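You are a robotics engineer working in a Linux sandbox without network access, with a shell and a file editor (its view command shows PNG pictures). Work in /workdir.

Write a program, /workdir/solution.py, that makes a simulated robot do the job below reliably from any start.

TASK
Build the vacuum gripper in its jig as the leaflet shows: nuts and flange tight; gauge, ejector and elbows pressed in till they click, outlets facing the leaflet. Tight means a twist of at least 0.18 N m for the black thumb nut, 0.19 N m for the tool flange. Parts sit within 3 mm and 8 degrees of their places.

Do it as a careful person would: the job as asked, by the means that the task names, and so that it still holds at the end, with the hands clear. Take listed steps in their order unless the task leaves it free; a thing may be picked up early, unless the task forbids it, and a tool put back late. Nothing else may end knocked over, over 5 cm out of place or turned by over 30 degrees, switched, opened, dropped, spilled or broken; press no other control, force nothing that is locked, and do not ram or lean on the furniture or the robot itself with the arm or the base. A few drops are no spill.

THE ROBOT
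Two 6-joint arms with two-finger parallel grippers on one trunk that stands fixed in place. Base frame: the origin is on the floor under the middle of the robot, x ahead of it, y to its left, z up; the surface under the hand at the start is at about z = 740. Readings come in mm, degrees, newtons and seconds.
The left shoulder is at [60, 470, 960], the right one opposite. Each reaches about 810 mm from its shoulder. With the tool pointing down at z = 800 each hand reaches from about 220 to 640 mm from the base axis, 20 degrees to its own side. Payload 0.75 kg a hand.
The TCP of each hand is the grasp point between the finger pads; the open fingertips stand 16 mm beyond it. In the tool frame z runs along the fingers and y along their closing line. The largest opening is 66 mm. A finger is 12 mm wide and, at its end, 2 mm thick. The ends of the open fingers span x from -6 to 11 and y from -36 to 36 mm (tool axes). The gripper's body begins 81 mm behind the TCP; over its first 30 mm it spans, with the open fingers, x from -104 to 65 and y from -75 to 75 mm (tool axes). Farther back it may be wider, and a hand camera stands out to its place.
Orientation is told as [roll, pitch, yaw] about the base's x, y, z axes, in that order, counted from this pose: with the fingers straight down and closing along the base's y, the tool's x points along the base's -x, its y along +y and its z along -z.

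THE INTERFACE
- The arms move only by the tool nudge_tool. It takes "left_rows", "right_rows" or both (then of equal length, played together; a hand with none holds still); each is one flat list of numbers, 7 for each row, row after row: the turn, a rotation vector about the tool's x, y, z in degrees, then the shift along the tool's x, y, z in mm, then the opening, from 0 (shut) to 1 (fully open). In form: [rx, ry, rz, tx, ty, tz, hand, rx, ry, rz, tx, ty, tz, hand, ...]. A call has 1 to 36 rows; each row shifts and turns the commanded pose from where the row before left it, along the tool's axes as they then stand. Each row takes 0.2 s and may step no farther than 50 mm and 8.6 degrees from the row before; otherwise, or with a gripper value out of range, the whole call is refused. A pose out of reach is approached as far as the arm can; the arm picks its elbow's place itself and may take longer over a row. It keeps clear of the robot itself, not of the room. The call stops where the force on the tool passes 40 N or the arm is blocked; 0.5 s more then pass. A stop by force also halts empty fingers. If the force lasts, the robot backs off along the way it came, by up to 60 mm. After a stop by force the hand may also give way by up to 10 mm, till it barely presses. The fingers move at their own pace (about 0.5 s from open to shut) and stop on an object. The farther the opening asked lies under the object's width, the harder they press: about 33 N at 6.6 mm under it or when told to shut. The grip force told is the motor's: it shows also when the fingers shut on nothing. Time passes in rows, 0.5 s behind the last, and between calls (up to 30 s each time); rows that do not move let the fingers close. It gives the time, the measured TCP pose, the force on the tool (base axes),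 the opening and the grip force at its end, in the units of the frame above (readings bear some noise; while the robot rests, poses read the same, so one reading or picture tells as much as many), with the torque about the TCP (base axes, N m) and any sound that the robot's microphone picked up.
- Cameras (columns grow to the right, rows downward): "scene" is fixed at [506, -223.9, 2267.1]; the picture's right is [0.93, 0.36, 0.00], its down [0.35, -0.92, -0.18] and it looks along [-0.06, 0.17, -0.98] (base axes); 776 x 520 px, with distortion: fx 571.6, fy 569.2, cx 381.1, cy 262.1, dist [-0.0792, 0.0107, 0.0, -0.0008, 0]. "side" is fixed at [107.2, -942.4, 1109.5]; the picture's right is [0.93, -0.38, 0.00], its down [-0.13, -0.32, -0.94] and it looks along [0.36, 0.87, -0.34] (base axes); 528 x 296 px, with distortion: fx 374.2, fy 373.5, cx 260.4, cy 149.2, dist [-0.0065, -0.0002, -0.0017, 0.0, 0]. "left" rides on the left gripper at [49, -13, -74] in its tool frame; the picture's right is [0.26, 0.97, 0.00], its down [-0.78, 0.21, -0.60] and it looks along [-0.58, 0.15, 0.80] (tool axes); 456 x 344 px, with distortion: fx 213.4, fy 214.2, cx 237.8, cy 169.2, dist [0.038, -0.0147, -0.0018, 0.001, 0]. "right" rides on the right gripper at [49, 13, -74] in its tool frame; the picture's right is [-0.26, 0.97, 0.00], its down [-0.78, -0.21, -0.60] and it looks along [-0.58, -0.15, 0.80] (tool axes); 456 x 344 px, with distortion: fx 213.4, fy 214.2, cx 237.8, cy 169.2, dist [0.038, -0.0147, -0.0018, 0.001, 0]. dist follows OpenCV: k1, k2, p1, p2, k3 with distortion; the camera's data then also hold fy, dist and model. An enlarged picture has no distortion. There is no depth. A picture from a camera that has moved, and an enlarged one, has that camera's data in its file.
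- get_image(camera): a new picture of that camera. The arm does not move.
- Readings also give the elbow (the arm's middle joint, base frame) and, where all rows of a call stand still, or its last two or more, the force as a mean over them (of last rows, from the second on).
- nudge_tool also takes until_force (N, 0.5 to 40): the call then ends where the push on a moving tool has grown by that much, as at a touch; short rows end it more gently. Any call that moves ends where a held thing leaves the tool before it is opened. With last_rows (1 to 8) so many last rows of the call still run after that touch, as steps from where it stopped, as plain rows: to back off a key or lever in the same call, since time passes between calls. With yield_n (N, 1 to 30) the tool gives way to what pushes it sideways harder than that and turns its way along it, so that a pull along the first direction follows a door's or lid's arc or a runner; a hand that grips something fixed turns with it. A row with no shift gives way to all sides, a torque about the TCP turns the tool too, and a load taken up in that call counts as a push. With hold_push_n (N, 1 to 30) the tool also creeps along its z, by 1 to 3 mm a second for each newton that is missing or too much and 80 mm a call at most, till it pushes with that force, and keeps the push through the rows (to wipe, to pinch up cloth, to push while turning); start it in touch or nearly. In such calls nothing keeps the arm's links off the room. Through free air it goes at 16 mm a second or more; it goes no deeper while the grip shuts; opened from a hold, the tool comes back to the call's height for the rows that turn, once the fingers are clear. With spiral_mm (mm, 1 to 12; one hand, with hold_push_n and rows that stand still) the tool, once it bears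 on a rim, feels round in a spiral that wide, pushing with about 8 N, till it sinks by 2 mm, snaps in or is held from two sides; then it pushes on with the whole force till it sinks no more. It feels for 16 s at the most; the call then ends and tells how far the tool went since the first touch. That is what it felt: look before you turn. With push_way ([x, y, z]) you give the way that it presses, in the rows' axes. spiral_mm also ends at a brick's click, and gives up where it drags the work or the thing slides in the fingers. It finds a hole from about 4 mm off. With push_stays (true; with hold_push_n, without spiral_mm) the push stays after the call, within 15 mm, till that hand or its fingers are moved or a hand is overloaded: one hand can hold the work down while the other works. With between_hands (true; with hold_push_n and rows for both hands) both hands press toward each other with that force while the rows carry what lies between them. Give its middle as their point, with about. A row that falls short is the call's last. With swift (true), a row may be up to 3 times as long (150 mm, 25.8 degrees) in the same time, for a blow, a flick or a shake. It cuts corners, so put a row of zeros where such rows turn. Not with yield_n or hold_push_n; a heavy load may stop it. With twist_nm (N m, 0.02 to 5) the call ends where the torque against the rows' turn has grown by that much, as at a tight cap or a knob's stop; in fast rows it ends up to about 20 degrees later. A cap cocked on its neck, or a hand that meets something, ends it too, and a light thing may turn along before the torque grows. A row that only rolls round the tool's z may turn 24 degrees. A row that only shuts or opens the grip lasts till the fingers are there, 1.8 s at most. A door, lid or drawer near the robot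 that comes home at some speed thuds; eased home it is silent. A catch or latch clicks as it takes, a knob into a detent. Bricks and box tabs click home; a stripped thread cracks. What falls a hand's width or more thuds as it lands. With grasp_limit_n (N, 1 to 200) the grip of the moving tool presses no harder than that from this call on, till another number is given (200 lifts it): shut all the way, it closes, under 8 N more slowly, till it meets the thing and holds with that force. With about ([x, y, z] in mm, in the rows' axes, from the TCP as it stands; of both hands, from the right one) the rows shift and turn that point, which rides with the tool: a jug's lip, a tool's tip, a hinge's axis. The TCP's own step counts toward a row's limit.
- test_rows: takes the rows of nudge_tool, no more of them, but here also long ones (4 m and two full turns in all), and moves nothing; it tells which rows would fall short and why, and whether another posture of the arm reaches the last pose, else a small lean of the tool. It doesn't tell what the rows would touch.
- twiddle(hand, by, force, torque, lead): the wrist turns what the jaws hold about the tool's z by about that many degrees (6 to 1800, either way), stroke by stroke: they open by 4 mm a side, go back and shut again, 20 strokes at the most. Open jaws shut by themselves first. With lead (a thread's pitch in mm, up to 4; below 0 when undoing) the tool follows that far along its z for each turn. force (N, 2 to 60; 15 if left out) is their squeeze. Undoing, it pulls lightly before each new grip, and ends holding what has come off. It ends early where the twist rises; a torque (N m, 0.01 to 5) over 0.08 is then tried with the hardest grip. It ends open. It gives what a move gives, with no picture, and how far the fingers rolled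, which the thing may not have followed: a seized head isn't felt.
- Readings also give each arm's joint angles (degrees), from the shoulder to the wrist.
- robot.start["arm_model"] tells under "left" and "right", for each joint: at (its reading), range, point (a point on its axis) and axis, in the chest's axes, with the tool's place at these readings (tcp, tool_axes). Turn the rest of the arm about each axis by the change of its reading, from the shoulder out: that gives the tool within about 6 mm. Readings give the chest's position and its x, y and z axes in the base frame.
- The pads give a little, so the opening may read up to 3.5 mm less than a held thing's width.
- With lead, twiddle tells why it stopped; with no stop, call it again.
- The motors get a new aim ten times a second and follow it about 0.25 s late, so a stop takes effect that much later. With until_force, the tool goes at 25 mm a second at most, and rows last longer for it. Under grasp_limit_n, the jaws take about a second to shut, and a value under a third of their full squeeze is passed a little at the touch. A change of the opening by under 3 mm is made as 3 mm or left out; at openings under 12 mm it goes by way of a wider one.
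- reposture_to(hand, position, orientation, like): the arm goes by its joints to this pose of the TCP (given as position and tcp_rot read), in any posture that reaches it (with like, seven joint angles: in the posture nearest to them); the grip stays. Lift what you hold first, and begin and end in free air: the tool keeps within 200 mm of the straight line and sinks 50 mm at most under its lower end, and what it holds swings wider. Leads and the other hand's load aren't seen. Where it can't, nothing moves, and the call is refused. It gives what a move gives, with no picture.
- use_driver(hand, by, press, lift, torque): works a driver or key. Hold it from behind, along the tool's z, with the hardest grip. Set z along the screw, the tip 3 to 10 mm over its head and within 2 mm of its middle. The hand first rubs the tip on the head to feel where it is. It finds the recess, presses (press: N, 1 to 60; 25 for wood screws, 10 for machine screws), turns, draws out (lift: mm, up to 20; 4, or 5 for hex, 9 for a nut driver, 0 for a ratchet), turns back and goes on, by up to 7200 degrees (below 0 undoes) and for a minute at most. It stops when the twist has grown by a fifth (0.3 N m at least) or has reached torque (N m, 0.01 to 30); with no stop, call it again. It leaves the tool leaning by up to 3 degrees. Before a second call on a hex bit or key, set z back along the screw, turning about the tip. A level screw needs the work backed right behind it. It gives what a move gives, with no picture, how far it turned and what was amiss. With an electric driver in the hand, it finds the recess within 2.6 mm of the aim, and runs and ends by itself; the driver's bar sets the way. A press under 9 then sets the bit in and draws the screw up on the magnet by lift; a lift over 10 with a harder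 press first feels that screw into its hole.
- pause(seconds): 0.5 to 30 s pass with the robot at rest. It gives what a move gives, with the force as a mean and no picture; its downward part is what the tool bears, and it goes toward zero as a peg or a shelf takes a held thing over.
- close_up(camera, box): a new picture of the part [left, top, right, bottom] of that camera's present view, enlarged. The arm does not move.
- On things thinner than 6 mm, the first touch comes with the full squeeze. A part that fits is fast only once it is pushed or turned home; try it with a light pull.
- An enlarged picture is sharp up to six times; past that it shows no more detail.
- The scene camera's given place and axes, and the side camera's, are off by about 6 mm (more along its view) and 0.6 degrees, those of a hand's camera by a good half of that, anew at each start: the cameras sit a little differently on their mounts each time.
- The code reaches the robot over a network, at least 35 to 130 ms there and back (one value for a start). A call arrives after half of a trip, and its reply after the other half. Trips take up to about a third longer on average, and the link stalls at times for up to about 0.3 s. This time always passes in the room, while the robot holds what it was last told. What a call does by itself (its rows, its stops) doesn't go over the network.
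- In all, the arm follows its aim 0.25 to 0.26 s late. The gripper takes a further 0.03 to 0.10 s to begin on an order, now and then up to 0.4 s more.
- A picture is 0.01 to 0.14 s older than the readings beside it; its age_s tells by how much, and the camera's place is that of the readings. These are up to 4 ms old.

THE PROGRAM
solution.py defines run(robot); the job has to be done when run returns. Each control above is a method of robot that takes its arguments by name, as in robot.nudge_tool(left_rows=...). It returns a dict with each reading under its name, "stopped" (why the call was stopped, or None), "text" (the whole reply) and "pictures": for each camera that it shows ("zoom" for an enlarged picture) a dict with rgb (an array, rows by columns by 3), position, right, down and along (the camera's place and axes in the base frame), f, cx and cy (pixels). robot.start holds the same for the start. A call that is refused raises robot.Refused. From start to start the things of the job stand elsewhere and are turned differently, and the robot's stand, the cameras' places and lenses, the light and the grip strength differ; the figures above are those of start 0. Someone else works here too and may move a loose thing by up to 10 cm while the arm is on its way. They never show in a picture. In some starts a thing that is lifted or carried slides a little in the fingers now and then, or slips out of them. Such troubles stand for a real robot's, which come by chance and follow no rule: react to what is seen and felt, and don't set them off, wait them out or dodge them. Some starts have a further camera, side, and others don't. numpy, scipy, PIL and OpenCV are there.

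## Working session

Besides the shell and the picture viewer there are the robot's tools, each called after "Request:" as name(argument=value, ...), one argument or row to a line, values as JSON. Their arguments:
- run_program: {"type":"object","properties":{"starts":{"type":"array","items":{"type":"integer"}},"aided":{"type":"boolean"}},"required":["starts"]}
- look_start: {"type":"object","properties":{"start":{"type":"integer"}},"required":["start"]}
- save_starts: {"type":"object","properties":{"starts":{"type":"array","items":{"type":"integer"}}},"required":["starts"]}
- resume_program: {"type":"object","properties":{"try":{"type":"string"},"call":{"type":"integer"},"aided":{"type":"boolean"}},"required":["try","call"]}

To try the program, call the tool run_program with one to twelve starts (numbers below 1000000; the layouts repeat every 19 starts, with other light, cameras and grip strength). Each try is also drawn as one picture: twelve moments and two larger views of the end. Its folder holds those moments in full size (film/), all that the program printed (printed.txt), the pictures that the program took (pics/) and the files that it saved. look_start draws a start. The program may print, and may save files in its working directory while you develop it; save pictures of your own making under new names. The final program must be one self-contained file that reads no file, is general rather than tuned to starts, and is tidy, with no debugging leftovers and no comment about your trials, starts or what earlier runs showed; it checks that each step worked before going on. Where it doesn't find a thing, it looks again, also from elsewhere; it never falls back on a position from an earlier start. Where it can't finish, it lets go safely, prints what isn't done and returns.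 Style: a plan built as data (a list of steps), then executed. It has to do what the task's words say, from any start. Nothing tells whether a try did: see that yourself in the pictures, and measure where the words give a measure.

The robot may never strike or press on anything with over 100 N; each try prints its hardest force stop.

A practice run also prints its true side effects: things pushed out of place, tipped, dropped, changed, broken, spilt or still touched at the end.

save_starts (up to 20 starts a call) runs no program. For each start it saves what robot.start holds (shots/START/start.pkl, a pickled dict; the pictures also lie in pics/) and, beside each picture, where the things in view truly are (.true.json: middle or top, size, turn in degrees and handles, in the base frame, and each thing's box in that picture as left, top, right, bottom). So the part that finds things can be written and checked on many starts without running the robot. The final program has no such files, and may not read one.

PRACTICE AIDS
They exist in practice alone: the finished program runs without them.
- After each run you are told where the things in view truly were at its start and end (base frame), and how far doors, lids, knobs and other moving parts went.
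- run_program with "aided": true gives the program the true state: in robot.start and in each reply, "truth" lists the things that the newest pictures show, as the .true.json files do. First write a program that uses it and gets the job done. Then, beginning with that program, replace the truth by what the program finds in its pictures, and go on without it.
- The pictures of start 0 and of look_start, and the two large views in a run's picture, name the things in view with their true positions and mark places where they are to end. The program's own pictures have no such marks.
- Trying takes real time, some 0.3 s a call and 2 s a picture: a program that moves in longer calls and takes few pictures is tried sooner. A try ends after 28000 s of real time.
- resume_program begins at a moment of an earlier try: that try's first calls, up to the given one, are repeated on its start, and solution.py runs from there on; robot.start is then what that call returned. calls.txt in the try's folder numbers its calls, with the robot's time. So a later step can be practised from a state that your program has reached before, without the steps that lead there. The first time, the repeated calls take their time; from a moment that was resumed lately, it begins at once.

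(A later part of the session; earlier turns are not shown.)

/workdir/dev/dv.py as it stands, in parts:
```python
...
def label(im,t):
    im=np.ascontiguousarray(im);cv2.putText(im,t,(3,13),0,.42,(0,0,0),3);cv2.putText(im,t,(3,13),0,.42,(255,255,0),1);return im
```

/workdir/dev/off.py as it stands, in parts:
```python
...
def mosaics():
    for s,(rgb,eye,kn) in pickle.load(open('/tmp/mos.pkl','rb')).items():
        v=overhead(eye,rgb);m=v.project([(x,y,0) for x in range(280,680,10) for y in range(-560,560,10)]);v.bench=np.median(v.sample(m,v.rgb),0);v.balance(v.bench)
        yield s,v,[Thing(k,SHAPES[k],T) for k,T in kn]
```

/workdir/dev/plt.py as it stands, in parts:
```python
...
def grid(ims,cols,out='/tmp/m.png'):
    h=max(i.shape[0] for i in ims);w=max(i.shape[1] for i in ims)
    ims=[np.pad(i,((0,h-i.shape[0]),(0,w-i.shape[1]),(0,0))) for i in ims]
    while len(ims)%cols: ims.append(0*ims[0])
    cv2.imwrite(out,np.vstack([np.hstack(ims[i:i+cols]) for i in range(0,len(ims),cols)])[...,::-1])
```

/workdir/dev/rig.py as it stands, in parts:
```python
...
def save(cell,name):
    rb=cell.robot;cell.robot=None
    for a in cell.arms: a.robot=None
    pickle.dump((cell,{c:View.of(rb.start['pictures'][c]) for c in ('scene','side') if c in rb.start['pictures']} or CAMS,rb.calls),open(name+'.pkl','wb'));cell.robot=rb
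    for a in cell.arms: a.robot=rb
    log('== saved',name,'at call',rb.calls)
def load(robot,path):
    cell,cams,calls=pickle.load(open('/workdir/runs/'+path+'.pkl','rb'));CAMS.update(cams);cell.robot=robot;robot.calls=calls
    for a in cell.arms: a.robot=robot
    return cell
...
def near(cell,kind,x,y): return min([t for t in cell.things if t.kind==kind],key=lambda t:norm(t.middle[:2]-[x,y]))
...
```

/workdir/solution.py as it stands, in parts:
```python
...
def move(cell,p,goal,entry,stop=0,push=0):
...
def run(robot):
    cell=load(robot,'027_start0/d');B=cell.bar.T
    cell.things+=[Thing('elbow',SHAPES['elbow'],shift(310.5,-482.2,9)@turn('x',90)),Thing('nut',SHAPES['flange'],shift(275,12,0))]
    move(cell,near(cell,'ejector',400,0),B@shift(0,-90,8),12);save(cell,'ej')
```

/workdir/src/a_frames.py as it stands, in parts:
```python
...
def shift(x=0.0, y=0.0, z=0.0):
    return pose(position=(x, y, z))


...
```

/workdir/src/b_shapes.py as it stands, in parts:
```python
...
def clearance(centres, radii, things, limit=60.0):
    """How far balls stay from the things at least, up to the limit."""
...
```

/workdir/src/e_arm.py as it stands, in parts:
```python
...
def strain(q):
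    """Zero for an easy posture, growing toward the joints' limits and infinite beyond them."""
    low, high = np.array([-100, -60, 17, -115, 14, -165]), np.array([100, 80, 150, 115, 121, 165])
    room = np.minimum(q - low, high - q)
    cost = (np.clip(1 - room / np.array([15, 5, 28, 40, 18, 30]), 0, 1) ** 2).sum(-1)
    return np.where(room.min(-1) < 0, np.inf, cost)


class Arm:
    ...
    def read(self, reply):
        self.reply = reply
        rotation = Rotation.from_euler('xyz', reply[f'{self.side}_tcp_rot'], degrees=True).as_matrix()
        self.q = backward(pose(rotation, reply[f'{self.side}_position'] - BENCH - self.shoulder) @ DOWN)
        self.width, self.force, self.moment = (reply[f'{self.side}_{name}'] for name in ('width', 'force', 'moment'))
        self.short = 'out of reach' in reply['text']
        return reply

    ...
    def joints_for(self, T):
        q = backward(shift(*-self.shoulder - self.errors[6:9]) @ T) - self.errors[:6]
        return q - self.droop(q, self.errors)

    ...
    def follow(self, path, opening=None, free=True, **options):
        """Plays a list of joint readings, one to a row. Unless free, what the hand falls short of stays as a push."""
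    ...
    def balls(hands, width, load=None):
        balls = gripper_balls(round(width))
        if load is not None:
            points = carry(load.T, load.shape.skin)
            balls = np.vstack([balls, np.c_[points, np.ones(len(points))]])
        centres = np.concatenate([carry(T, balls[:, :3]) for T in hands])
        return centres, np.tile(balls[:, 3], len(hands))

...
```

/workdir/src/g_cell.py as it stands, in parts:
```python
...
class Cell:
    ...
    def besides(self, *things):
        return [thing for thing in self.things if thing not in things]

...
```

```bash
cd /workdir; cat > /tmp/ej.py <<'EOF'
import sys;sys.path.insert(0,'/workdir/dev')
from off import *
cell,_,_=pickle.load(open('runs/027_start0/d.pkl','rb'));B=cell.bar.T
p=[t for t in cell.things if t.kind=='ejector'][0]
for kind,u in (('ejector',-90),('elbow',-177),('elbow',177)):
  goal=B@shift(0,u,8);others=cell.besides(p);print(kind,u)
  for i,g in enumerate(KINDS[kind].grasps):
    H=goal@g.hand
    if abs(H[0,1])<0.9 or H[2,2]>-0.3: continue
    hands=[H@shift(z=-b) for b in (0,12,30,55)]+[shift(z=u)@H for u in (15,45)]
    c,r=Arm.balls(hands,g.opening)
    print(i,H[:3,2],'cam',H[2,0].round(2),[(t.kind,round(clearance(c,r,[t],10),1)) for t in others if clearance(c,r,[t],10)<10],[(strain(a.joints_for(np.array(hands))).max().round(2)) for a in cell.arms],cell.arms[int(u<0)].joints_for(H).round())
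EOF
python3 /tmp/ej.py
```

```text
ejector -90
23 [-0.01  0.94 -0.34] cam -0.94 [('bar', np.float64(-13.9))] [np.float64(inf), np.float64(0.36)] [  32.   52.   87.   99.   54. -136.]
24 [-0.01  0.83 -0.56] cam -0.83 [] [np.float64(inf), np.float64(0.01)] [  35.   48.   84.   79.   44. -116.]
25 [-0.01  0.74 -0.67] cam -0.74 [] [np.float64(inf), np.float64(0.0)] [  36.   47.   80.   64.   41. -101.]
26 [-0.01  0.64 -0.77] cam -0.64 [] [np.float64(inf), np.float64(0.0)] [ 39.  47.  76.  48.  42. -85.]
27 [-0.01 -0.64 -0.76] cam 0.64 [('plunger', np.float64(3.6))] [np.float64(0.0), np.float64(inf)] [ 57.  86. -90. -26. 126. -44.]
28 [-0.01 -0.74 -0.67] cam 0.74 [('plunger', np.float64(-7.1)), ('bar', np.float64(-5.0)), ('flange', np.float64(7.4))] [np.float64(0.0), np.float64(inf)] [ 58.  88. -90. -32. 130. -46.]
29 [-0.01 -0.83 -0.56] cam 0.83 [('plunger', np.float64(-1.5)), ('plunger', np.float64(-11.6)), ('spring', np.float64(-3.8)), ('bar', np.float64(-26.6)), ('flange', np.float64(-4.9))] [np.float64(0.02), np.float64(inf)] [ 59.  90. -90. -39. 135. -49.]
30 [-0.   -0.94 -0.34] cam 0.94 [('jig', np.float64(-5.9)), ('plunger', np.float64(-9.6)), ('plunger', np.float64(-18.8)), ('spring', np.float64(-4.1)), ('spring', np.float64(-21.4)), ('bar', np.float64(-33.1)), ('flange', np.float64(-23.9))] [np.float64(0.61), np.float64(inf)] [ 60.  94. -90. -52. 141. -57.]
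33 [-0.   -0.94 -0.34] cam -0.94 [('plunger', np.float64(-13.2)), ('bar', np.float64(-13.9)), ('flange', np.float64(-18.8))] [np.float64(0.59), np.float64(inf)] [ 60.  93. -90. -52. 141. 123.]
34 [-0.01 -0.83 -0.56] cam -0.83 [('plunger', np.float64(5.8)), ('flange', np.float64(-20.3))] [np.float64(0.02), np.float64(inf)] [ 59.  90. -90. -39. 135. 130.]
35 [-0.01 -0.74 -0.67] cam -0.74 [('flange', np.float64(-13.9))] [np.float64(0.0), np.float64(inf)] [ 58.  88. -90. -32. 131. 134.]
36 [-0.01 -0.64 -0.76] cam -0.64 [('flange', np.float64(-0.6))] [np.float64(0.0), np.float64(inf)] [ 57.  86. -90. -27. 126. 136.]
37 [-0.01  0.64 -0.77] cam 0.64 [] [np.float64(inf), np.float64(0.0)] [38. 47. 77. 49. 42. 94.]
38 [-0.01  0.74 -0.67] cam 0.74 [] [np.float64(inf), np.float64(0.0)] [36. 47. 81. 65. 41. 78.]
39 [-0.01  0.83 -0.56] cam 0.83 [] [np.float64(inf), np.float64(0.02)] [34. 48. 84. 80. 44. 63.]
40 [-0.01  0.94 -0.34] cam 0.94 [('holder', np.float64(9.7)), ('bar', np.float64(6.4))] [np.float64(inf), np.float64(0.37)] [32. 53. 87. 99. 54. 43.]
elbow -177
23 [-0.01  0.94 -0.34] cam -0.94 [] [np.float64(inf), np.float64(0.27)] [  21.   47.   98.   94.   61. -142.]
24 [-0.01  0.83 -0.56] cam -0.83 [] [np.float64(inf), np.float64(0.01)] [  24.   42.   96.   79.   50. -125.]
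25 [-0.01  0.74 -0.67] cam -0.74 [] [np.float64(inf), np.float64(0.0)] [  27.   40.   93.   67.   46. -113.]
26 [-0.01  0.64 -0.77] cam -0.64 [] [np.float64(inf), np.float64(0.0)] [ 29.  39.  90.  53.  44. -99.]
27 [-0.01 -0.64 -0.76] cam 0.64 [('plunger', np.float64(6.7)), ('nut', np.float64(3.2)), ('flange', np.float64(-20.0))] [np.float64(0.65), np.float64(inf)] [ 53.  86. -90. -29. 124. -49.]
28 [-0.01 -0.74 -0.67] cam 0.74 [('plunger', np.float64(-3.9)), ('bar', np.float64(-3.3)), ('nut', np.float64(-12.8)), ('flange', np.float64(-28.5))] [np.float64(0.08), np.float64(inf)] [ 54.  88. -90. -35. 128. -51.]
29 [-0.01 -0.83 -0.56] cam 0.83 [('plunger', np.float64(-6.0)), ('plunger', np.float64(-12.8)), ('spring', np.float64(-1.4)), ('bar', np.float64(-25.0)), ('nut', np.float64(-16.0)), ('flange', np.float64(-27.4))] [np.float64(0.0), np.float64(inf)] [ 55.  90. -90. -42. 132. -53.]
30 [-0.   -0.94 -0.34] cam 0.94 [('jig', np.float64(-4.8)), ('plunger', np.float64(-12.8)), ('plunger', np.float64(-16.1)), ('spring', np.float64(-8.5)), ('spring', np.float64(-18.1)), ('bar', np.float64(-32.1)), ('nut', np.float64(5.1)), ('nut', np.float64(-21.6)), ('flange', np.float64(-27.9))] [np.float64(0.5), np.float64(inf)] [ 56.  94. -90. -54. 138. -60.]
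33 [-0.   -0.94 -0.34] cam -0.94 [('plunger', np.float64(-15.4)), ('bar', np.float64(-12.6)), ('nut', np.float64(5.3)), ('nut', np.float64(-17.1)), ('flange', np.float64(-11.6))] [np.float64(0.47), np.float64(inf)] [ 56.  94. -90. -55. 138. 119.]
34 [-0.01 -0.83 -0.56] cam -0.83 [('plunger', np.float64(7.7)), ('nut', np.float64(1.8)), ('flange', np.float64(4.2))] [np.float64(0.0), np.float64(inf)] [ 55.  90. -90. -42. 133. 126.]
35 [-0.01 -0.74 -0.67] cam -0.74 [] [np.float64(0.13), np.float64(inf)] [ 54.  87. -90. -35. 129. 129.]
36 [-0.01 -0.64 -0.76] cam -0.64 [] [np.float64(0.92), np.float64(inf)] [ 53.  85. -90. -29. 125. 131.]
37 [-0.01  0.64 -0.77] cam 0.64 [] [np.float64(inf), np.float64(0.0)] [29. 39. 91. 53. 44. 80.]
38 [-0.01  0.74 -0.67] cam 0.74 [] [np.float64(inf), np.float64(0.0)] [26. 40. 94. 67. 46. 66.]
39 [-0.01  0.83 -0.56] cam 0.83 [] [np.float64(inf), np.float64(0.01)] [24. 42. 96. 79. 50. 54.]
40 [-0.01  0.94 -0.34] cam 0.94 [] [np.float64(inf), np.float64(0.22)] [21. 48. 98. 94. 61. 37.]
81 [-0.   -0.93 -0.37] cam 0.93 [('jig', np.float64(-12.7)), ('plunger', np.float64(-8.2)), ('plunger', np.float64(-17.8)), ('plunger', np.float64(9.0)), ('spring', np.float64(-11.1)), ('spring', np.float64(-19.0)), ('bar', np.float64(-34.2)), ('nut', np.float64(3.8)), ('nut', np.float64(-23.2)), ('flange', np.float64(-36.0))] [np.float64(0.48), np.float64(inf)] [ 57.  95. -90. -51. 137. -57.]
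83 [-0.01 -0.84 -0.54] cam 0.84 [('plunger', np.float64(-9.5)), ('plunger', np.float64(-15.2)), ('spring', np.float64(-12.4)), ('bar', np.float64(-34.8)), ('nut', np.float64(4.0)), ('nut', np.float64(-18.5)), ('flange', np.float64(-31.8))] [np.float64(0.01), np.float64(inf)] [ 56.  92. -90. -41. 132. -52.]
85 [-0.01 -0.71 -0.71] cam 0.71 [('plunger', np.float64(-6.6)), ('bar', np.float64(-9.1)), ('nut', np.float64(6.7)), ('nut', np.float64(-15.5)), ('flange', np.float64(-28.3))] [np.float64(0.08), np.float64(inf)] [ 54.  88. -90. -32. 126. -48.]
91 [-0.   -0.93 -0.37] cam -0.93 [('plunger', np.float64(-9.1)), ('spring', np.float64(4.7)), ('bar', np.float64(-23.0)), ('nut', np.float64(3.9)), ('nut', np.float64(-18.0)), ('flange', np.float64(-16.8))] [np.float64(0.46), np.float64(inf)] [ 57.  94. -90. -51. 137. 122.]
93 [-0.01 -0.84 -0.54] cam -0.84 [('plunger', np.float64(-0.9)), ('bar', np.float64(-3.6)), ('nut', np.float64(4.8)), ('nut', np.float64(-5.8)), ('flange', np.float64(-8.8))] [np.float64(0.0), np.float64(inf)] [ 56.  91. -90. -42. 132. 127.]
95 [-0.01 -0.71 -0.71] cam -0.71 [('bar', np.float64(-1.8))] [np.float64(0.13), np.float64(inf)] [ 54.  88. -90. -32. 126. 131.]
100 [-0.01  0.93 -0.38] cam -0.93 [('bar', np.float64(-2.5))] [np.float64(inf), np.float64(0.3)] [  22.   47.  100.   94.   59. -143.]
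102 [-0.01  0.84 -0.55] cam -0.84 [('bar', np.float64(-2.3))] [np.float64(inf), np.float64(0.04)] [  25.   43.   98.   83.   50. -130.]
104 [-0.01  0.71 -0.71] cam -0.71 [('bar', np.float64(-1.8))] [np.float64(inf), np.float64(0.0)] [  28.   40.   95.   65.   43. -111.]
108 [-0.01  0.93 -0.38] cam 0.93 [('holder', np.float64(2.5)), ('bar', np.float64(-2.1))] [np.float64(inf), np.float64(0.23)] [ 22.  48. 100.  94.  59.  36.]
110 [-0.01  0.84 -0.55] cam 0.84 [('bar', np.float64(-1.9))] [np.float64(inf), np.float64(0.04)] [24. 43. 98. 83. 50. 48.]
112 [-0.01  0.71 -0.71] cam 0.71 [('bar', np.float64(-1.6))] [np.float64(inf), np.float64(0.0)] [28. 40. 95. 65. 43. 68.]
elbow 177
23 [-0.01  0.94 -0.34] cam -0.94 [('plunger', np.float64(-15.3)), ('bar', np.float64(-12.6)), ('flange', np.float64(-12.0))] [np.float64(inf), np.float64(inf)] [ -48.   76.   36.   41.  123. -135.]
24 [-0.01  0.83 -0.56] cam -0.83 [('plunger', np.float64(7.2)), ('flange', np.float64(4.7))] [np.float64(inf), np.float64(inf)] [ -47.   66.   46.   31.  111. -139.]
25 [-0.01  0.74 -0.67] cam -0.74 [] [np.float64(0.64), np.float64(inf)] [ -45.   61.   52.   27.  104. -140.]
26 [-0.01  0.64 -0.77] cam -0.64 [] [np.float64(0.07), np.float64(inf)] [ -44.   56.   58.   22.   97. -140.]
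27 [-0.01 -0.64 -0.76] cam 0.64 [] [np.float64(0.0), np.float64(inf)] [-14.  33. 101. -59.  50. -68.]
28 [-0.01 -0.74 -0.67] cam 0.74 [] [np.float64(0.0), np.float64(inf)] [-11.  35. 103. -69.  53. -57.]
29 [-0.01 -0.83 -0.56] cam 0.83 [] [np.float64(0.01), np.float64(inf)] [ -8.  38. 104. -78.  58. -47.]
30 [-0.   -0.94 -0.34] cam 0.94 [] [np.float64(0.12), np.float64(inf)] [ -4.  45. 104. -89.  70. -34.]
33 [-0.   -0.94 -0.34] cam -0.94 [] [np.float64(0.22), np.float64(inf)] [ -5.  44. 104. -89.  70. 145.]
34 [-0.01 -0.83 -0.56] cam -0.83 [] [np.float64(0.0), np.float64(inf)] [ -8.  38. 104. -78.  58. 132.]
35 [-0.01 -0.74 -0.67] cam -0.74 [] [np.float64(0.0), np.float64(inf)] [-11.  35. 102. -69.  53. 122.]
36 [-0.01 -0.64 -0.76] cam -0.64 [] [np.float64(0.0), np.float64(inf)] [-14.  33. 100. -59.  50. 111.]
37 [-0.01  0.64 -0.77] cam 0.64 [('plunger', np.float64(6.7)), ('flange', np.float64(-19.6))] [np.float64(0.08), np.float64(inf)] [-44.  56.  57.  22.  97.  40.]
38 [-0.01  0.74 -0.67] cam 0.74 [('plunger', np.float64(-3.7)), ('bar', np.float64(-3.3)), ('flange', np.float64(-28.7))] [np.float64(0.72), np.float64(inf)] [-46.  62.  51.  26. 104.  40.]
39 [-0.01  0.83 -0.56] cam 0.83 [('plunger', np.float64(-12.6)), ('plunger', np.float64(-5.9)), ('spring', np.float64(-2.3)), ('bar', np.float64(-25.0)), ('nut', np.float64(-9.4)), ('flange', np.float64(-27.7))] [np.float64(inf), np.float64(inf)] [-47.  67.  45.  31. 111.  41.]
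40 [-0.01  0.94 -0.34] cam 0.94 [('jig', np.float64(-6.0)), ('plunger', np.float64(-16.0)), ('plunger', np.float64(-13.0)), ('spring', np.float64(-17.5)), ('spring', np.float64(-9.2)), ('bar', np.float64(-32.1)), ('nut', np.float64(-15.0)), ('flange', np.float64(-27.8))] [np.float64(inf), np.float64(inf)] [-49.  77.  35.  41. 123.  45.]
81 [-0.   -0.93 -0.37] cam 0.93 [('bar', np.float64(-2.1))] [np.float64(0.12), np.float64(inf)] [ -5.  46. 106. -89.  68. -33.]
83 [-0.01 -0.84 -0.54] cam 0.84 [('bar', np.float64(-1.9))] [np.float64(0.02), np.float64(inf)] [ -8.  40. 106. -81.  58. -43.]
85 [-0.01 -0.71 -0.71] cam 0.71 [('bar', np.float64(-1.6))] [np.float64(0.0), np.float64(inf)] [-12.  35. 104. -68.  50. -57.]
91 [-0.   -0.93 -0.37] cam -0.93 [('bar', np.float64(-2.5))] [np.float64(0.27), np.float64(inf)] [ -5.  45. 106. -89.  68. 146.]
93 [-0.01 -0.84 -0.54] cam -0.84 [('bar', np.float64(-2.3))] [np.float64(0.02), np.float64(inf)] [ -8.  39. 106. -81.  58. 136.]
95 [-0.01 -0.71 -0.71] cam -0.71 [('bar', np.float64(-1.8))] [np.float64(0.0), np.float64(inf)] [-13.  35. 104. -68.  50. 121.]
100 [-0.01  0.93 -0.38] cam -0.93 [('plunger', np.float64(9.9)), ('plunger', np.float64(-8.7)), ('spring', np.float64(4.2)), ('bar', np.float64(-23.0)), ('flange', np.float64(-16.8))] [np.float64(inf), np.float64(inf)] [ -49.   74.   40.   38.  119. -138.]
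102 [-0.01  0.84 -0.55] cam -0.84 [('plunger', np.float64(-0.6)), ('bar', np.float64(-3.6)), ('flange', np.float64(-8.4))] [np.float64(inf), np.float64(inf)] [ -48.   67.   48.   31.  110. -141.]
104 [-0.01  0.71 -0.71] cam -0.71 [('bar', np.float64(-1.8))] [np.float64(0.18), np.float64(inf)] [ -46.   59.   57.   24.   99. -142.]
108 [-0.01  0.93 -0.38] cam 0.93 [('jig', np.float64(-13.5)), ('plunger', np.float64(8.3)), ('plunger', np.float64(-18.0)), ('plunger', np.float64(-8.7)), ('spring', np.float64(-17.8)), ('spring', np.float64(-12.2)), ('bar', np.float64(-34.2)), ('nut', np.float64(-17.8)), ('flange', np.float64(-35.4))] [np.float64(inf), np.float64(inf)] [-49.  76.  39.  38. 120.  41.]
110 [-0.01  0.84 -0.55] cam 0.84 [('plunger', np.float64(-14.8)), ('plunger', np.float64(-9.8)), ('spring', np.float64(-11.3)), ('bar', np.float64(-34.8)), ('nut', np.float64(-17.7)), ('flange', np.float64(-31.8))] [np.float64(inf), np.float64(inf)] [-48.  68.  47.  31. 110.  39.]
112 [-0.01  0.71 -0.71] cam 0.71 [('plunger', np.float64(-6.2)), ('bar', np.float64(-9.1)), ('flange', np.float64(-27.8))] [np.float64(0.19), np.float64(inf)] [-46.  60.  56.  24.  99.  38.]
```

```bash
cd /workdir; cat > /tmp/ej.py <<'EOF'
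import sys;sys.path.insert(0,'/workdir/dev')
from off import *
cell,_,_=pickle.load(open('runs/027_start0/d.pkl','rb'));B=cell.bar.T
p=[t for t in cell.things if t.kind=='ejector'][0];others=cell.besides(p)
print([(t.kind,t.T[:2,3].round()) for t in others if t.kind in('holder','jig')])
for i,g in enumerate(KINDS['ejector'].grasps):
    H=p.T@g.hand
    if abs(H[2,1])>0.2 or H[2,2]>-0.45: continue
    hands=[H@shift(z=-b) for b in (0,12,30,55)]+[shift(z=u)@H for u in (15,45)]
    c,r=Arm.balls(hands,g.opening)
    print(i,H[:3,2],[(t.kind,int(clearance(c,r,[t],10))) for t in others if clearance(c,r,[t],10)<10],'%.1f %.1f'%((c[:,2]-r).min(),strain(cell.arms[1].joints_for(np.array(hands))).max()))
EOF
python3 /tmp/ej.py | head -24
```

```text
[('jig', array([421.,  57.])), ('holder', array([ 397., -289.]))]
22 [ 0.  0. -1.] [('jig', 2), ('bar', -3)] 7.1 0.0
23 [-0.18 -0.29 -0.94] [('jig', 1), ('bar', 0)] 5.8 inf
24 [-0.3  -0.47 -0.83] [('jig', 1), ('bar', 5)] 5.1 inf
25 [-0.36 -0.56 -0.74] [('jig', 0)] 4.8 inf
26 [-0.41 -0.64 -0.64] [('jig', 0)] -16.4 inf
37 [-0.41 -0.64 -0.64] [('jig', 0)] 4.3 inf
38 [-0.36 -0.56 -0.74] [('jig', 1), ('bar', 4)] 4.5 inf
39 [-0.3  -0.47 -0.83] [('jig', 1), ('bar', 0)] 4.9 inf
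40 [-0.18 -0.29 -0.94] [('jig', 1), ('bar', -1)] 5.7 inf
41 [ 0. -0. -1.] [('jig', 2), ('bar', -2)] 7.1 0.5
60 [ 0. -0. -1.] [('holder', -2), ('bar', -6)] 7.1 0.0
61 [ 0.17 -0.11 -0.98] [('holder', -2), ('plunger', 3), ('bar', -17), ('nut', 1)] 6.2 0.0
62 [-0.17  0.11 -0.98] [('holder', -2), ('bar', 1)] 6.3 0.0
63 [ 0.32 -0.2  -0.93] [('holder', -2), ('plunger', 0), ('spring', 1), ('bar', -21), ('nut', -1)] 5.5 0.0
64 [-0.32  0.2  -0.93] [('holder', -3)] 5.7 0.0
65 [ 0.46 -0.29 -0.84] [('jig', 7), ('holder', -2), ('plunger', -6), ('spring', 1), ('bar', -17), ('nut', -12)] 4.9 0.0
66 [-0.46  0.29 -0.84] [('holder', -2)] 5.2 0.1
67 [ 0.6  -0.38 -0.71] [('jig', -7), ('holder', -2), ('plunger', -16), ('spring', -8), ('bar', -22), ('nut', -17)] 4.4 0.0
68 [-0.6   0.38 -0.71] [('holder', -2)] -2.8 inf
69 [-0.  0. -1.] [('holder', -2), ('bar', 3)] 7.1 0.0
70 [-0.17  0.11 -0.98] [('holder', -2)] 6.2 0.0
71 [ 0.17 -0.11 -0.98] [('holder', -2), ('bar', -4), ('nut', 7)] 6.3 0.0
72 [-0.32  0.2  -0.93] [('holder', -2)] 5.5 0.0
```

```bash
cd /workdir; python3 - <<'EOF'
p='/workdir/solution.py';s=open(p).read()
i=s.index("    move(cell,near(cell,'ejector'")
s=s[:i]+"""    move(cell,near(cell,'elbow',400,0),B@shift(0,-177,8),12);save(cell,'el')
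    move(cell,near(cell,'gauge',400,0),B@shift(0,90,8),12);save(cell,'ga')
"""
open(p,'w').write(s)
EOF
```

```text
(no output)
```

Request:
resume_program(
  try="027_start0",
  call=778,
)

```text
start 0: the program ran to its end; ended at 1426 s after 173 calls; force stops 0; side effects: tool flange is still touched; picture: runs/029_start0/film.png
truly, at the start (base frame, mm): suction plunger middle [691.0, 283.0, 788.0], turned -151.0 degrees; blue spring middle [530.0, 293.0, 756.0], turned -170.0 degrees; suction plunger middle [437.0, 322.0, 788.0], turned 93.0 degrees; blue spring middle [430.0, 544.0, 756.0], turned 105.0 degrees; suction plunger middle [317.0, 191.0, 788.0], turned 164.0 degrees; blue spring middle [313.0, 358.0, 756.0], turned 104.0 degrees; suction plunger middle [258.0, 477.0, 788.0], turned -143.0 degrees; blue spring middle [539.0, 496.0, 756.0], turned -169.0 degrees; vacuum bar middle [542.0, 51.0, 750.0], turned -87.0 degrees; black thumb nut middle [603.0, -385.0, 747.0], turned -18.0 degrees; black thumb nut middle [546.0, -385.0, 747.0], turned -170.0 degrees; black thumb nut middle [238.0, -98.0, 747.0], turned -14.0 degrees; black thumb nut middle [329.0, -146.0, 747.0], turned 163.0 degrees; tool flange middle [323.0, 95.0, 766.0], turned 61.0 degrees; vacuum gauge middle [261.0, -397.0, 763.0], turned 18.0 degrees; vacuum ejector middle [485.0, -184.0, 750.0], turned -41.0 degrees
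truly, at the end (base frame, mm): suction plunger middle [408.0, 4.0, 800.0], turned 88.0 degrees; blue spring middle [409.0, 185.0, 795.0], turned 24.0 degrees; suction plunger middle [409.0, 185.0, 800.0], turned 89.0 degrees; blue spring middle [409.0, 95.0, 795.0], turned 67.0 degrees; suction plunger middle [409.0, 95.0, 800.0], turned 180.0 degrees; blue spring middle [409.0, 4.0, 795.0], turned -176.0 degrees; suction plunger middle [408.0, -86.0, 800.0], turned -1.0 degrees; blue spring middle [409.0, -86.0, 796.0], turned -98.0 degrees; vacuum bar middle [403.0, 49.0, 821.0], turned -90.0 degrees; black thumb nut middle [603.0, -385.0, 747.0], turned -18.0 degrees; black thumb nut middle [546.0, -385.0, 747.0], turned -170.0 degrees; black thumb nut middle [399.0, 4.0, 837.0], turned 175.0 degrees; black thumb nut middle [399.0, -86.0, 837.0], turned -61.0 degrees; tool flange middle [398.0, 49.0, 844.0], turned -55.0 degrees; vacuum gauge middle [399.0, 139.0, 842.0], turned -48.0 degrees; vacuum ejector middle [486.0, -185.0, 750.0], turned -45.0 degrees
```

```bash
cd /workdir; cut -c1-170 runs/029_start0/out.txt
```

```text
route elbow 7.4141987780846295 [('right', 88, 12, 12, array([290.,  76.,   9.])), ('left', 35, 42, 48, array([ 422., -121.,   77.]))]
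  #0 track elbow share 0.76 n 227 moved [-0.3 -0.3 -0.1 -0.   0.1  1.3]
  #1 track elbow share 0.82 n 153 moved [ 0.1 -1.   0.4 -1.7  0.1 -1.6]
  in hand w 16.5 [ 0.73  0.35  0.23 -1.55 -1.5   0.34]
  #2 track elbow share 0.88 n 153 moved [ 0.   0.1 -0.2  0.2 -0.1  0.1]
  lowered 0.2 t1273 tip [289.4  89.7   6.6] w 16.5 g 33 F [-3.4, -8.6, 4.1] M [0.04, 0.03, 0.05]
  #3 track elbow share 0.72 n 188 moved [ 0.  -2.7  0.5 -0.2 -0.2 -0.7]
  #4 track elbow share 0.92 n 167 moved [ 0.4  0.4 -0.8 -0.2 -1.  -0.8]
  in hand w 33.6 [-0.47 -0.2   0.41  0.24 -0.31 -1.09]
  #5 track elbow share 0.72 n 197 moved [ 0.   0.4  0.   2.3  0.  -0.3]
== saved elbow_over at call 834
     h 18.8 lag 0.8 [  0.25  -0.49 -18.84  -0.2    0.08   0.29] [2.4, -2.5, -0.9] [-0.02, 0.12, 0.05] w 33.6
     h 18.7 lag 2.7 [  0.08  -0.69 -18.73  -0.31   0.13   0.3 ] [-7.6, 9.2, 0.9] [-0.05, 0.05, 0.06] w 33.6
     h 16.0 lag 2.0 [  0.08  -0.16 -16.02  -0.38  -0.13   0.31] [-8.6, 11.1, 1.0] [-0.01, -0.07, 0.02] w 33.6
     h 14.3 lag 2.3 [ -2.59   0.96 -14.3    0.14   0.15  -0.45] [4.2, -3.9, 0.4] [0.1, 0.08, -0.03] w 33.6
     h 12.9 lag 2.9 [ -0.65   0.61 -12.92   0.31  -0.26  -0.27] [3.8, -4.3, 1.7] [0.07, 0.02, 0.04] w 33.6
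     h 12.9 lag 4.9 [  0.57   1.05 -12.93   0.42   0.09   0.38] [-1.0, 0.8, 2.1] [0.05, -0.03, 0.08] w 33.6
     h 12.2 lag 6.2 [  0.54   0.93 -12.22   0.42   0.02   0.46] [-3.4, 2.8, 2.0] [-0.05, -0.08, -0.04] w 33.6
     h 10.8 lag 6.8 [  0.19  -0.14 -10.82   0.04  -0.49  -0.24] [-4.9, 5.6, 3.5] [0.02, 0.13, -0.15] w 33.6
     h 10.7 lag 8.7 [  0.19  -0.14 -10.72   0.04  -0.49  -0.24] [-6.8, 8.7, 4.5] [0.03, 0.09, -0.13] w 33.6
     h 11.7 lag 11.7 [ -1.57   2.49 -11.69   0.55   0.07  -0.05] [-10.1, 10.4, 2.7] [-0.04, 0.07, 0.03] w 33.6
     h 11.4 lag 13.4 [ -2.22   2.6  -11.44   0.61  -0.21  -0.36] [-7.7, 7.3, 2.7] [-0.09, -0.09, 0.02] w 33.6
     h 11.4 lag 15.4 [ -1.84   1.76 -11.37   0.27  -0.15  -0.15] [-4.2, 3.5, 2.3] [-0.2, -0.16, 0.06] w 33.6
     h 11.4 lag 17.3 [ -1.12   1.05 -11.35   0.21  -0.47  -0.06] [-1.6, 1.1, 4.3] [-0.12, -0.16, 0.16] w 33.6
  lowered 11.4 t1330 tip [ 432.5 -122.9  115.4] w 33.6 g 32 F [-1.6, 1.1, 4.3] M [-0.12, -0.16, 0.16]
  #7 track elbow share 0.71 n 190 moved [ 0.   0.  -0.   0.4  0.3 -0.1]
     h 14.3 lag 1.5 [ -0.97   0.93 -14.34   0.22  -0.53   0.01] [-1.2, 0.3, 2.8] [-0.08, -0.09, 0.17] w 33.6
     h 14.2 lag 2.9 [ -0.99   0.88 -14.21   0.2   -0.48   0.13] [5.6, -5.8, 3.9] [-0.04, -0.07, 0.09] w 33.6
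     h 14.2 lag 4.4 [ -0.93   0.87 -14.21   0.19  -0.42   0.16] [5.9, -5.5, 4.2] [0.04, 0.0, 0.1] w 33.6
     h 14.2 lag 5.9 [ -0.93   0.87 -14.21   0.19  -0.42   0.16] [3.0, -4.0, 4.7] [-0.17, -0.04, 0.13] w 33.6
     h 14.3 lag 7.4 [ -0.97   0.88 -14.25   0.39  -0.39   0.09] [8.4, -9.7, 6.2] [-0.06, 0.04, 0.01] w 33.6
     h 14.3 lag 8.9 [ -0.83   0.78 -14.29   0.59  -0.3    0.05] [9.0, -10.0, 4.5] [-0.2, -0.06, 0.16] w 33.6
     h 14.3 lag 10.4 [ -0.72   0.44 -14.26   0.47  -0.2    0.18] [8.4, -10.0, 5.6] [-0.14, -0.04, 0.11] w 33.6
     h 14.4 lag 12.1 [  0.09  -0.03 -14.43   0.49  -0.45   0.39] [4.7, -5.1, 6.2] [-0.2, -0.18, 0.26] w 33.6
     h 14.3 lag 13.5 [ -0.09  -0.01 -14.31   0.94  -0.69   0.24] [4.7, -6.4, 7.6] [-0.16, 0.08, 0.0] w 33.6
     h 14.3 lag 14.9 [ -0.16  -0.15 -14.26   0.36  -0.16   0.21] [5.3, -4.8, 7.3] [-0.06, 0.07, -0.08] w 33.6
     h 14.2 lag 16.4 [ -0.13  -0.09 -14.24   0.29  -0.16  -0.19] [0.5, -0.4, 8.4] [-0.16, 0.04, -0.03] w 33.6
     h 14.3 lag 17.9 [ -0.11  -0.03 -14.29   0.45  -0.43  -0.39] [0.3, 1.0, 8.2] [0.03, 0.06, -0.01] w 33.6
     h 14.2 lag 19.3 [ -0.22   0.03 -14.2    0.63  -0.29  -0.31] [5.8, -4.5, 10.1] [0.06, 0.09, -0.03] w 33.6
     h 14.1 lag 20.8 [ -0.25   0.06 -14.12   0.35   0.09  -0.09] [-3.4, 5.8, 10.4] [-0.1, 0.09, 0.02] w 33.6
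     h 14.1 lag 22.3 [ -0.39   0.15 -14.12   0.34   0.15  -0.07] [4.5, -3.3, 10.4] [0.04, 0.09, -0.04] w 33.6
     h 14.1 lag 23.8 [ -0.43   0.22 -14.12   0.43   0.28  -0.01] [2.7, -1.4, 11.1] [0.07, 0.19, -0.06] w 33.6
     h 14.2 lag 25.3 [ -0.5    0.24 -14.17   0.39  -0.02  -0.33] [-4.7, 6.9, 12.4] [-0.1, 0.06, -0.08] w 33.6
     h 14.1 lag 26.7 [ -0.83   0.58 -14.09   0.39  -0.01  -0.43] [-7.3, 10.3, 13.5] [-0.02, 0.05, 0.03] w 33.6
     h 14.2 lag 28.3 [ -0.75   0.54 -14.19   0.23  -0.27  -0.55] [-2.7, 6.0, 12.2] [-0.06, 0.13, 0.03] w 33.6
     h 14.1 lag 29.8 [ -0.85   0.75 -14.13   0.41   0.    -0.63] [-2.7, 5.5, 12.9] [-0.18, -0.02, 0.11] w 33.6
     h 14.1 lag 31.2 [ -0.88   0.47 -14.06   0.26   0.15  -0.38] [-4.7, 5.8, 13.8] [-0.19, 0.04, 0.17] w 33.6
     h 14.0 lag 32.7 [ -0.96   0.49 -14.02   0.21   0.44  -0.17] [3.3, -1.7, 14.5] [0.01, 0.05, 0.02] w 33.6
     h 14.1 lag 34.2 [ -0.88   0.61 -14.07   0.19   0.49   0.04] [-3.7, 7.3, 15.0] [-0.13, -0.12, 0.09] w 33.6
  pushed 14.1 t1349 tip [ 431.8 -122.5  115.3] w 33.6 g 33 F [-3.7, 7.3, 15.0] M [-0.13, -0.12, 0.09]
  #9 track elbow share 0.67 n 189 moved [-0.  -0.   0.   0.2  0.1 -0.2]
  #10 track elbow share 0.65 n 182 moved [ 0.1 -0.3 -0.   3.2  0.7  0.7]
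    [876 nudge_tool] heard: thud
  #11 track elbow share 0.21 n 144 moved [-2.9  4.6  6.2 -2.1 -2.5  5.7]
== saved el at call 879
route gauge 2.1139632113259568 [('right', 8, 45, 45, array([421., 146.,  76.]))]
  #13 track gauge share 0.81 n 245 moved [ 1.   1.  -0.7  0.1 -0.1  2.1]
  #14 track gauge share 0.92 n 223 moved [-0.1  0.2 -0.9 -0.4 -0.7 -0. ]
  in hand w 38.1 [ 1.18  0.17  0.14  0.03 -0.7  -0.31]
  #15 track gauge share 0.91 n 219 moved [ 0.  -0.2 -0.1 -0.1 -0.1  0. ]
== saved gauge_over at call 895
     h 22.0 lag 0.7 [ -0.83   0.64 -22.01   0.1    0.12   0.23] [8.6, 13.0, -2.5] [-0.09, 0.07, -0.02] w 38.1
     h 18.2 lag 0.0 [  1.73   1.16 -18.15   0.13  -0.11  -0.29] [-3.1, -2.5, -0.4] [0.02, -0.06, -0.05] w 38.1
     h 19.6 lag 3.4 [ -0.9    0.35 -19.56  -0.44   0.1    0.08] [-0.2, 0.2, 1.7] [-0.14, 0.06, 0.08] w 38.1
     h 12.5 lag 0.0 [  0.39   2.66 -12.48   0.53  -0.58   0.15] [-9.5, -12.6, 1.1] [0.08, -0.06, -0.01] w 38.1
     h 12.2 lag 1.7 [  0.02   1.36 -12.16   0.17  -0.34  -0.01] [-6.2, -9.3, 1.3] [-0.09, 0.07, 0.01] w 38.1
     h 10.1 lag 1.6 [  0.91  -0.03 -10.07  -0.12  -0.63  -0.37] [-8.0, -10.4, 2.9] [-0.08, 0.07, -0.02] w 38.1
     h 9.0 lag 2.5 [-0.59 -0.32 -8.98 -0.25 -0.31 -0.18] [-6.4, -9.4, 2.0] [-0.13, 0.16, 0.1] w 38.1
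     h 8.6 lag 4.1 [-1.06 -1.26 -8.55 -0.54 -0.24 -0.18] [-0.2, 0.1, 2.9] [-0.16, 0.18, 0.05] w 38.1
     h 5.3 lag 2.8 [-0.06 -0.15 -5.32 -0.34 -0.22 -0.31] [3.8, 4.4, 1.6] [-0.07, 0.11, 0.02] w 38.1
     h 4.8 lag 4.3 [-0.74 -0.11 -4.76 -0.04  0.57 -0.54] [-1.9, -1.6, 1.9] [0.0, 0.2, 0.02] w 38.1
     h 3.4 lag 4.9 [-0.44  0.01 -3.35 -0.    0.28 -0.43] [-3.5, -3.4, 1.5] [0.03, 0.02, 0.06] w 38.1
     h 1.7 lag 5.2 [-0.77 -0.78 -1.67 -0.11  0.23 -0.2 ] [1.0, 1.4, 1.9] [-0.12, 0.02, 0.14] w 38.1
     h 0.9 lag 6.4 [-0.58 -0.75 -0.91 -0.33 -0.22  0.1 ] [-4.2, -4.3, 4.2] [-0.03, -0.02, -0.01] w 38.1
     h 0.8 lag 7.8 [-0.5  -0.96 -0.84 -0.46 -0.33  0.16] [-4.3, -5.1, 5.5] [-0.13, 0.06, 0.02] w 38.1
     h 0.7 lag 9.0 [-0.6  -0.84 -0.7  -0.33 -0.22  0.2 ] [-6.0, -7.8, 5.5] [0.14, -0.07, -0.02] w 38.1
     h 0.4 lag 9.9 [-1.29 -1.05 -0.44 -0.27  0.48 -0.59] [5.8, 6.5, 7.2] [-0.1, 0.05, 0.0] w 38.1
     h 0.6 lag 11.0 [-1.02 -0.78 -0.57 -0.1   0.3  -0.23] [1.2, 3.3, 5.3] [0.04, -0.12, 0.02] w 38.1
     h 0.6 lag 12.0 [-0.95 -0.79 -0.57 -0.13  0.16 -0.07] [2.9, 4.5, 6.1] [-0.03, -0.19, 0.12] w 38.1
     h 0.5 lag 13.1 [-0.88 -0.96 -0.53 -0.48 -0.04  0.35] [5.5, 10.2, 7.3] [0.0, -0.03, 0.05] w 38.1
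     h 0.7 lag 14.3 [-0.65 -0.02 -0.74 -0.03  0.57 -0.13] [3.4, 5.7, 6.8] [0.1, -0.06, -0.02] w 38.1
     h 0.7 lag 15.5 [-0.39  0.14 -0.73  0.07  0.55 -0.34] [-2.0, -1.9, 6.4] [0.26, -0.27, -0.04] w 38.1
     h 0.8 lag 16.8 [-0.24  0.31 -0.8   0.11  0.25  0.08] [-2.8, -3.4, 6.4] [0.28, -0.22, 0.0] w 38.1
     h 0.6 lag 18.0 [-1.31 -1.01 -0.63 -0.55 -0.31  0.56] [-1.0, 0.3, 8.1] [-0.11, 0.06, 0.03] w 38.1
  lowered 0.6 t1404 tip [423.9 149.7 110.9] w 38.1 g 32 F [-1.0, 0.3, 8.1] M [-0.11, 0.06, 0.03]
  #17 track gauge share 0.88 n 220 moved [-0.   0.1 -0.   0.1  0.1  0. ]
     h 3.4 lag 1.3 [-1.3  -1.15 -3.42 -0.48 -0.04  0.45] [-4.8, -5.5, 8.8] [0.22, 0.0, -0.11] w 38.1
     h 3.4 lag 2.8 [-1.2  -0.94 -3.39 -0.33  0.14  0.27] [-4.0, -3.5, 8.6] [0.21, -0.1, -0.06] w 38.1
     h 3.4 lag 4.3 [-1.15 -0.94 -3.4  -0.31  0.28  0.01] [-3.0, -3.1, 9.2] [0.19, -0.12, -0.1] w 38.1
     h 3.4 lag 5.8 [-0.79 -0.67 -3.43 -0.32  0.28 -0.3 ] [-1.9, -0.5, 8.7] [0.27, -0.21, -0.11] w 38.1
     h 3.3 lag 7.2 [-0.64 -0.3  -3.3  -0.23  0.19 -0.17] [-1.8, -1.1, 9.0] [0.27, -0.23, -0.03] w 38.1
     h 3.5 lag 8.8 [-0.48 -0.38 -3.45 -0.47 -0.33  0.05] [1.4, 1.7, 9.8] [0.15, -0.14, -0.1] w 38.1
     h 3.2 lag 10.1 [-0.38 -0.5  -3.19 -0.61 -0.44  0.01] [5.0, 6.8, 10.5] [-0.02, 0.07, 0.0] w 38.1
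     h 3.2 lag 11.5 [-0.55 -0.48 -3.18 -0.59 -0.37  0.08] [4.5, 5.9, 10.9] [0.07, 0.15, 0.01] w 38.1
     h 3.1 lag 13.0 [-0.71 -0.38 -3.09 -0.21  0.25 -0.09] [-1.9, -2.8, 12.6] [0.16, -0.03, 0.04] w 38.1
     h 3.2 lag 14.6 [-0.86 -0.46 -3.19 -0.2   0.32 -0.12] [2.2, 2.8, 12.3] [0.0, 0.03, 0.06] w 38.1
     h 3.2 lag 16.0 [-0.77 -0.4  -3.18 -0.12  0.23 -0.2 ] [-0.5, -0.9, 12.2] [0.12, -0.12, 0.0] w 38.1
     h 3.1 lag 17.4 [-0.71 -0.35 -3.05 -0.08 -0.07  0.12] [1.3, -1.1, 13.2] [0.05, 0.04, 0.11] w 38.1
     h 3.0 lag 18.9 [-0.85 -0.31 -3.04 -0.03  0.14  0.03] [2.0, 1.4, 13.4] [0.09, 0.11, -0.04] w 38.1
     h 3.1 lag 20.4 [-1.06 -0.44 -3.05 -0.06  0.43 -0.08] [5.0, 6.1, 14.3] [0.0, 0.09, 0.02] w 38.1
     h 3.2 lag 22.0 [-1.02 -0.54 -3.16 -0.03  0.57 -0.34] [1.4, 2.4, 13.7] [0.21, -0.15, -0.14] w 38.1
     h 3.2 lag 23.5 [-0.94 -0.45 -3.16 -0.06  0.43 -0.18] [2.4, 3.2, 13.2] [0.28, -0.12, -0.03] w 38.1
     h 3.0 lag 24.9 [-0.43 -0.03 -3.02  0.07  0.11  0.04] [-3.3, -5.3, 14.3] [0.37, -0.26, -0.06] w 38.1
     h 2.9 lag 26.3 [-0.24 -0.35 -2.9  -0.32 -0.58  0.34] [2.3, 2.4, 15.5] [0.16, -0.14, -0.09] w 38.1
     h 2.8 lag 27.7 [-0.39 -0.31 -2.8  -0.25 -0.31  0.03] [1.2, 2.1, 16.6] [0.08, 0.08, -0.06] w 38.1
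     h 2.9 lag 29.3 [-0.54 -0.43 -2.9  -0.11  0.3  -0.63] [1.9, -0.2, 17.6] [0.01, 0.13, 0.02] w 38.1
    [941 nudge_tool] heard: snap
     h 2.3 lag 30.2 [-0.61 -0.59 -2.29 -0.06  0.5  -0.61] [-2.8, -5.0, 17.2] [0.14, -0.02, 0.0] w 38.1
     h 2.3 lag 31.7 [-0.68 -0.57 -2.35  0.06  0.55 -0.44] [-4.4, -7.8, 16.2] [0.28, -0.21, 0.05] w 38.1
     h 2.3 lag 33.2 [-0.74 -0.68 -2.35  0.05  0.48 -0.41] [4.1, 3.8, 18.3] [-0.14, -0.24, 0.12] w 38.1
     h 2.2 lag 34.6 [-0.65 -0.59 -2.19  0.1   0.18  0.31] [-2.0, -5.2, 17.7] [0.4, -0.4, 0.06] w 38.1
  pushed 2.2 t1422 tip [423.  149.7 109.5] w 38.1 g 33 F [-2.0, -5.2, 17.7] M [0.4, -0.4, 0.06]
  #19 track gauge share 0.94 n 220 moved [ 0.1  0.   0.2 -0.1 -0.3  0.1]
  #20 track gauge share 0.08 n 166 moved [-3.4  0.7 -1.   0.7  0.8 -4.4]
== saved ga at call 951
```

View /workdir/runs/029_start0/sheet0.png

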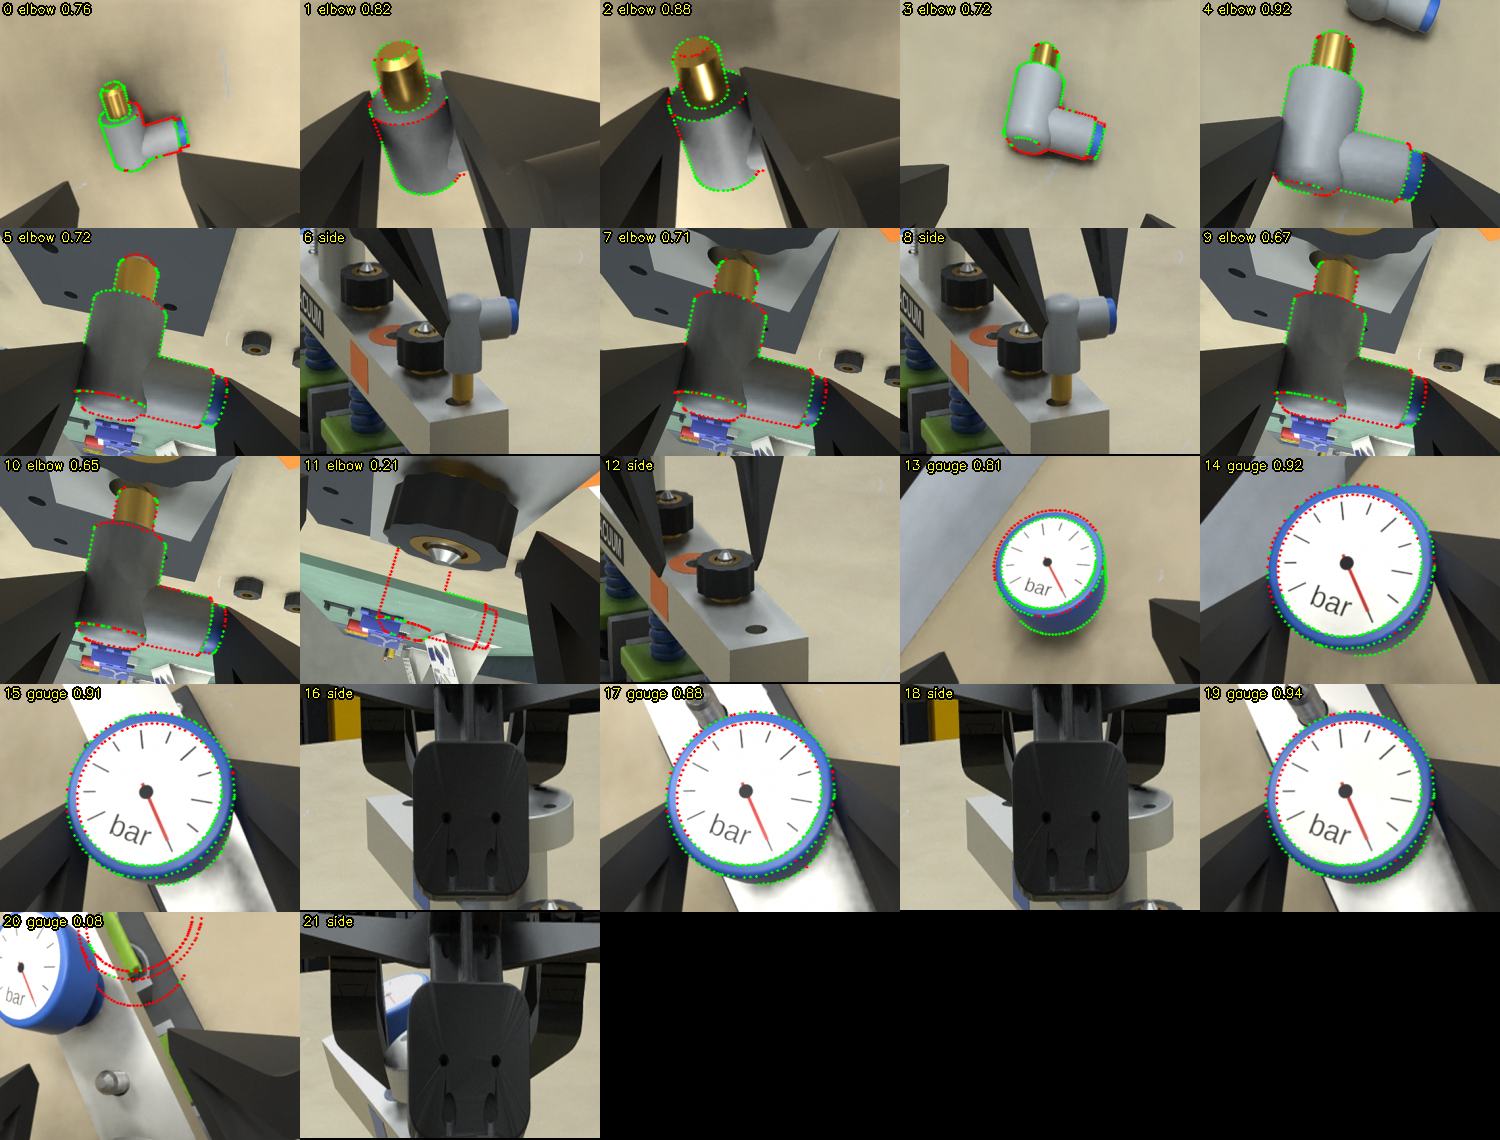

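```bash
cd /workdir
cat > /tmp/crops.py <<'EOF'
import sys;sys.path.insert(0,'/workdir/dev')
from off import *
ims=[]
for s,v,kn in mosaics():
    if s%19 in (1,5,11,13):
        im=np.clip(v.rgb*v.gain,0,255).astype(np.uint8);ims.append(label(cv2.resize(im,None,fx=.42,fy=.42,interpolation=cv2.INTER_AREA),str(s%19)))
grid(ims,2,'/tmp/m.png')
EOF
python3 /tmp/crops.py
```

```text
(no output)
```

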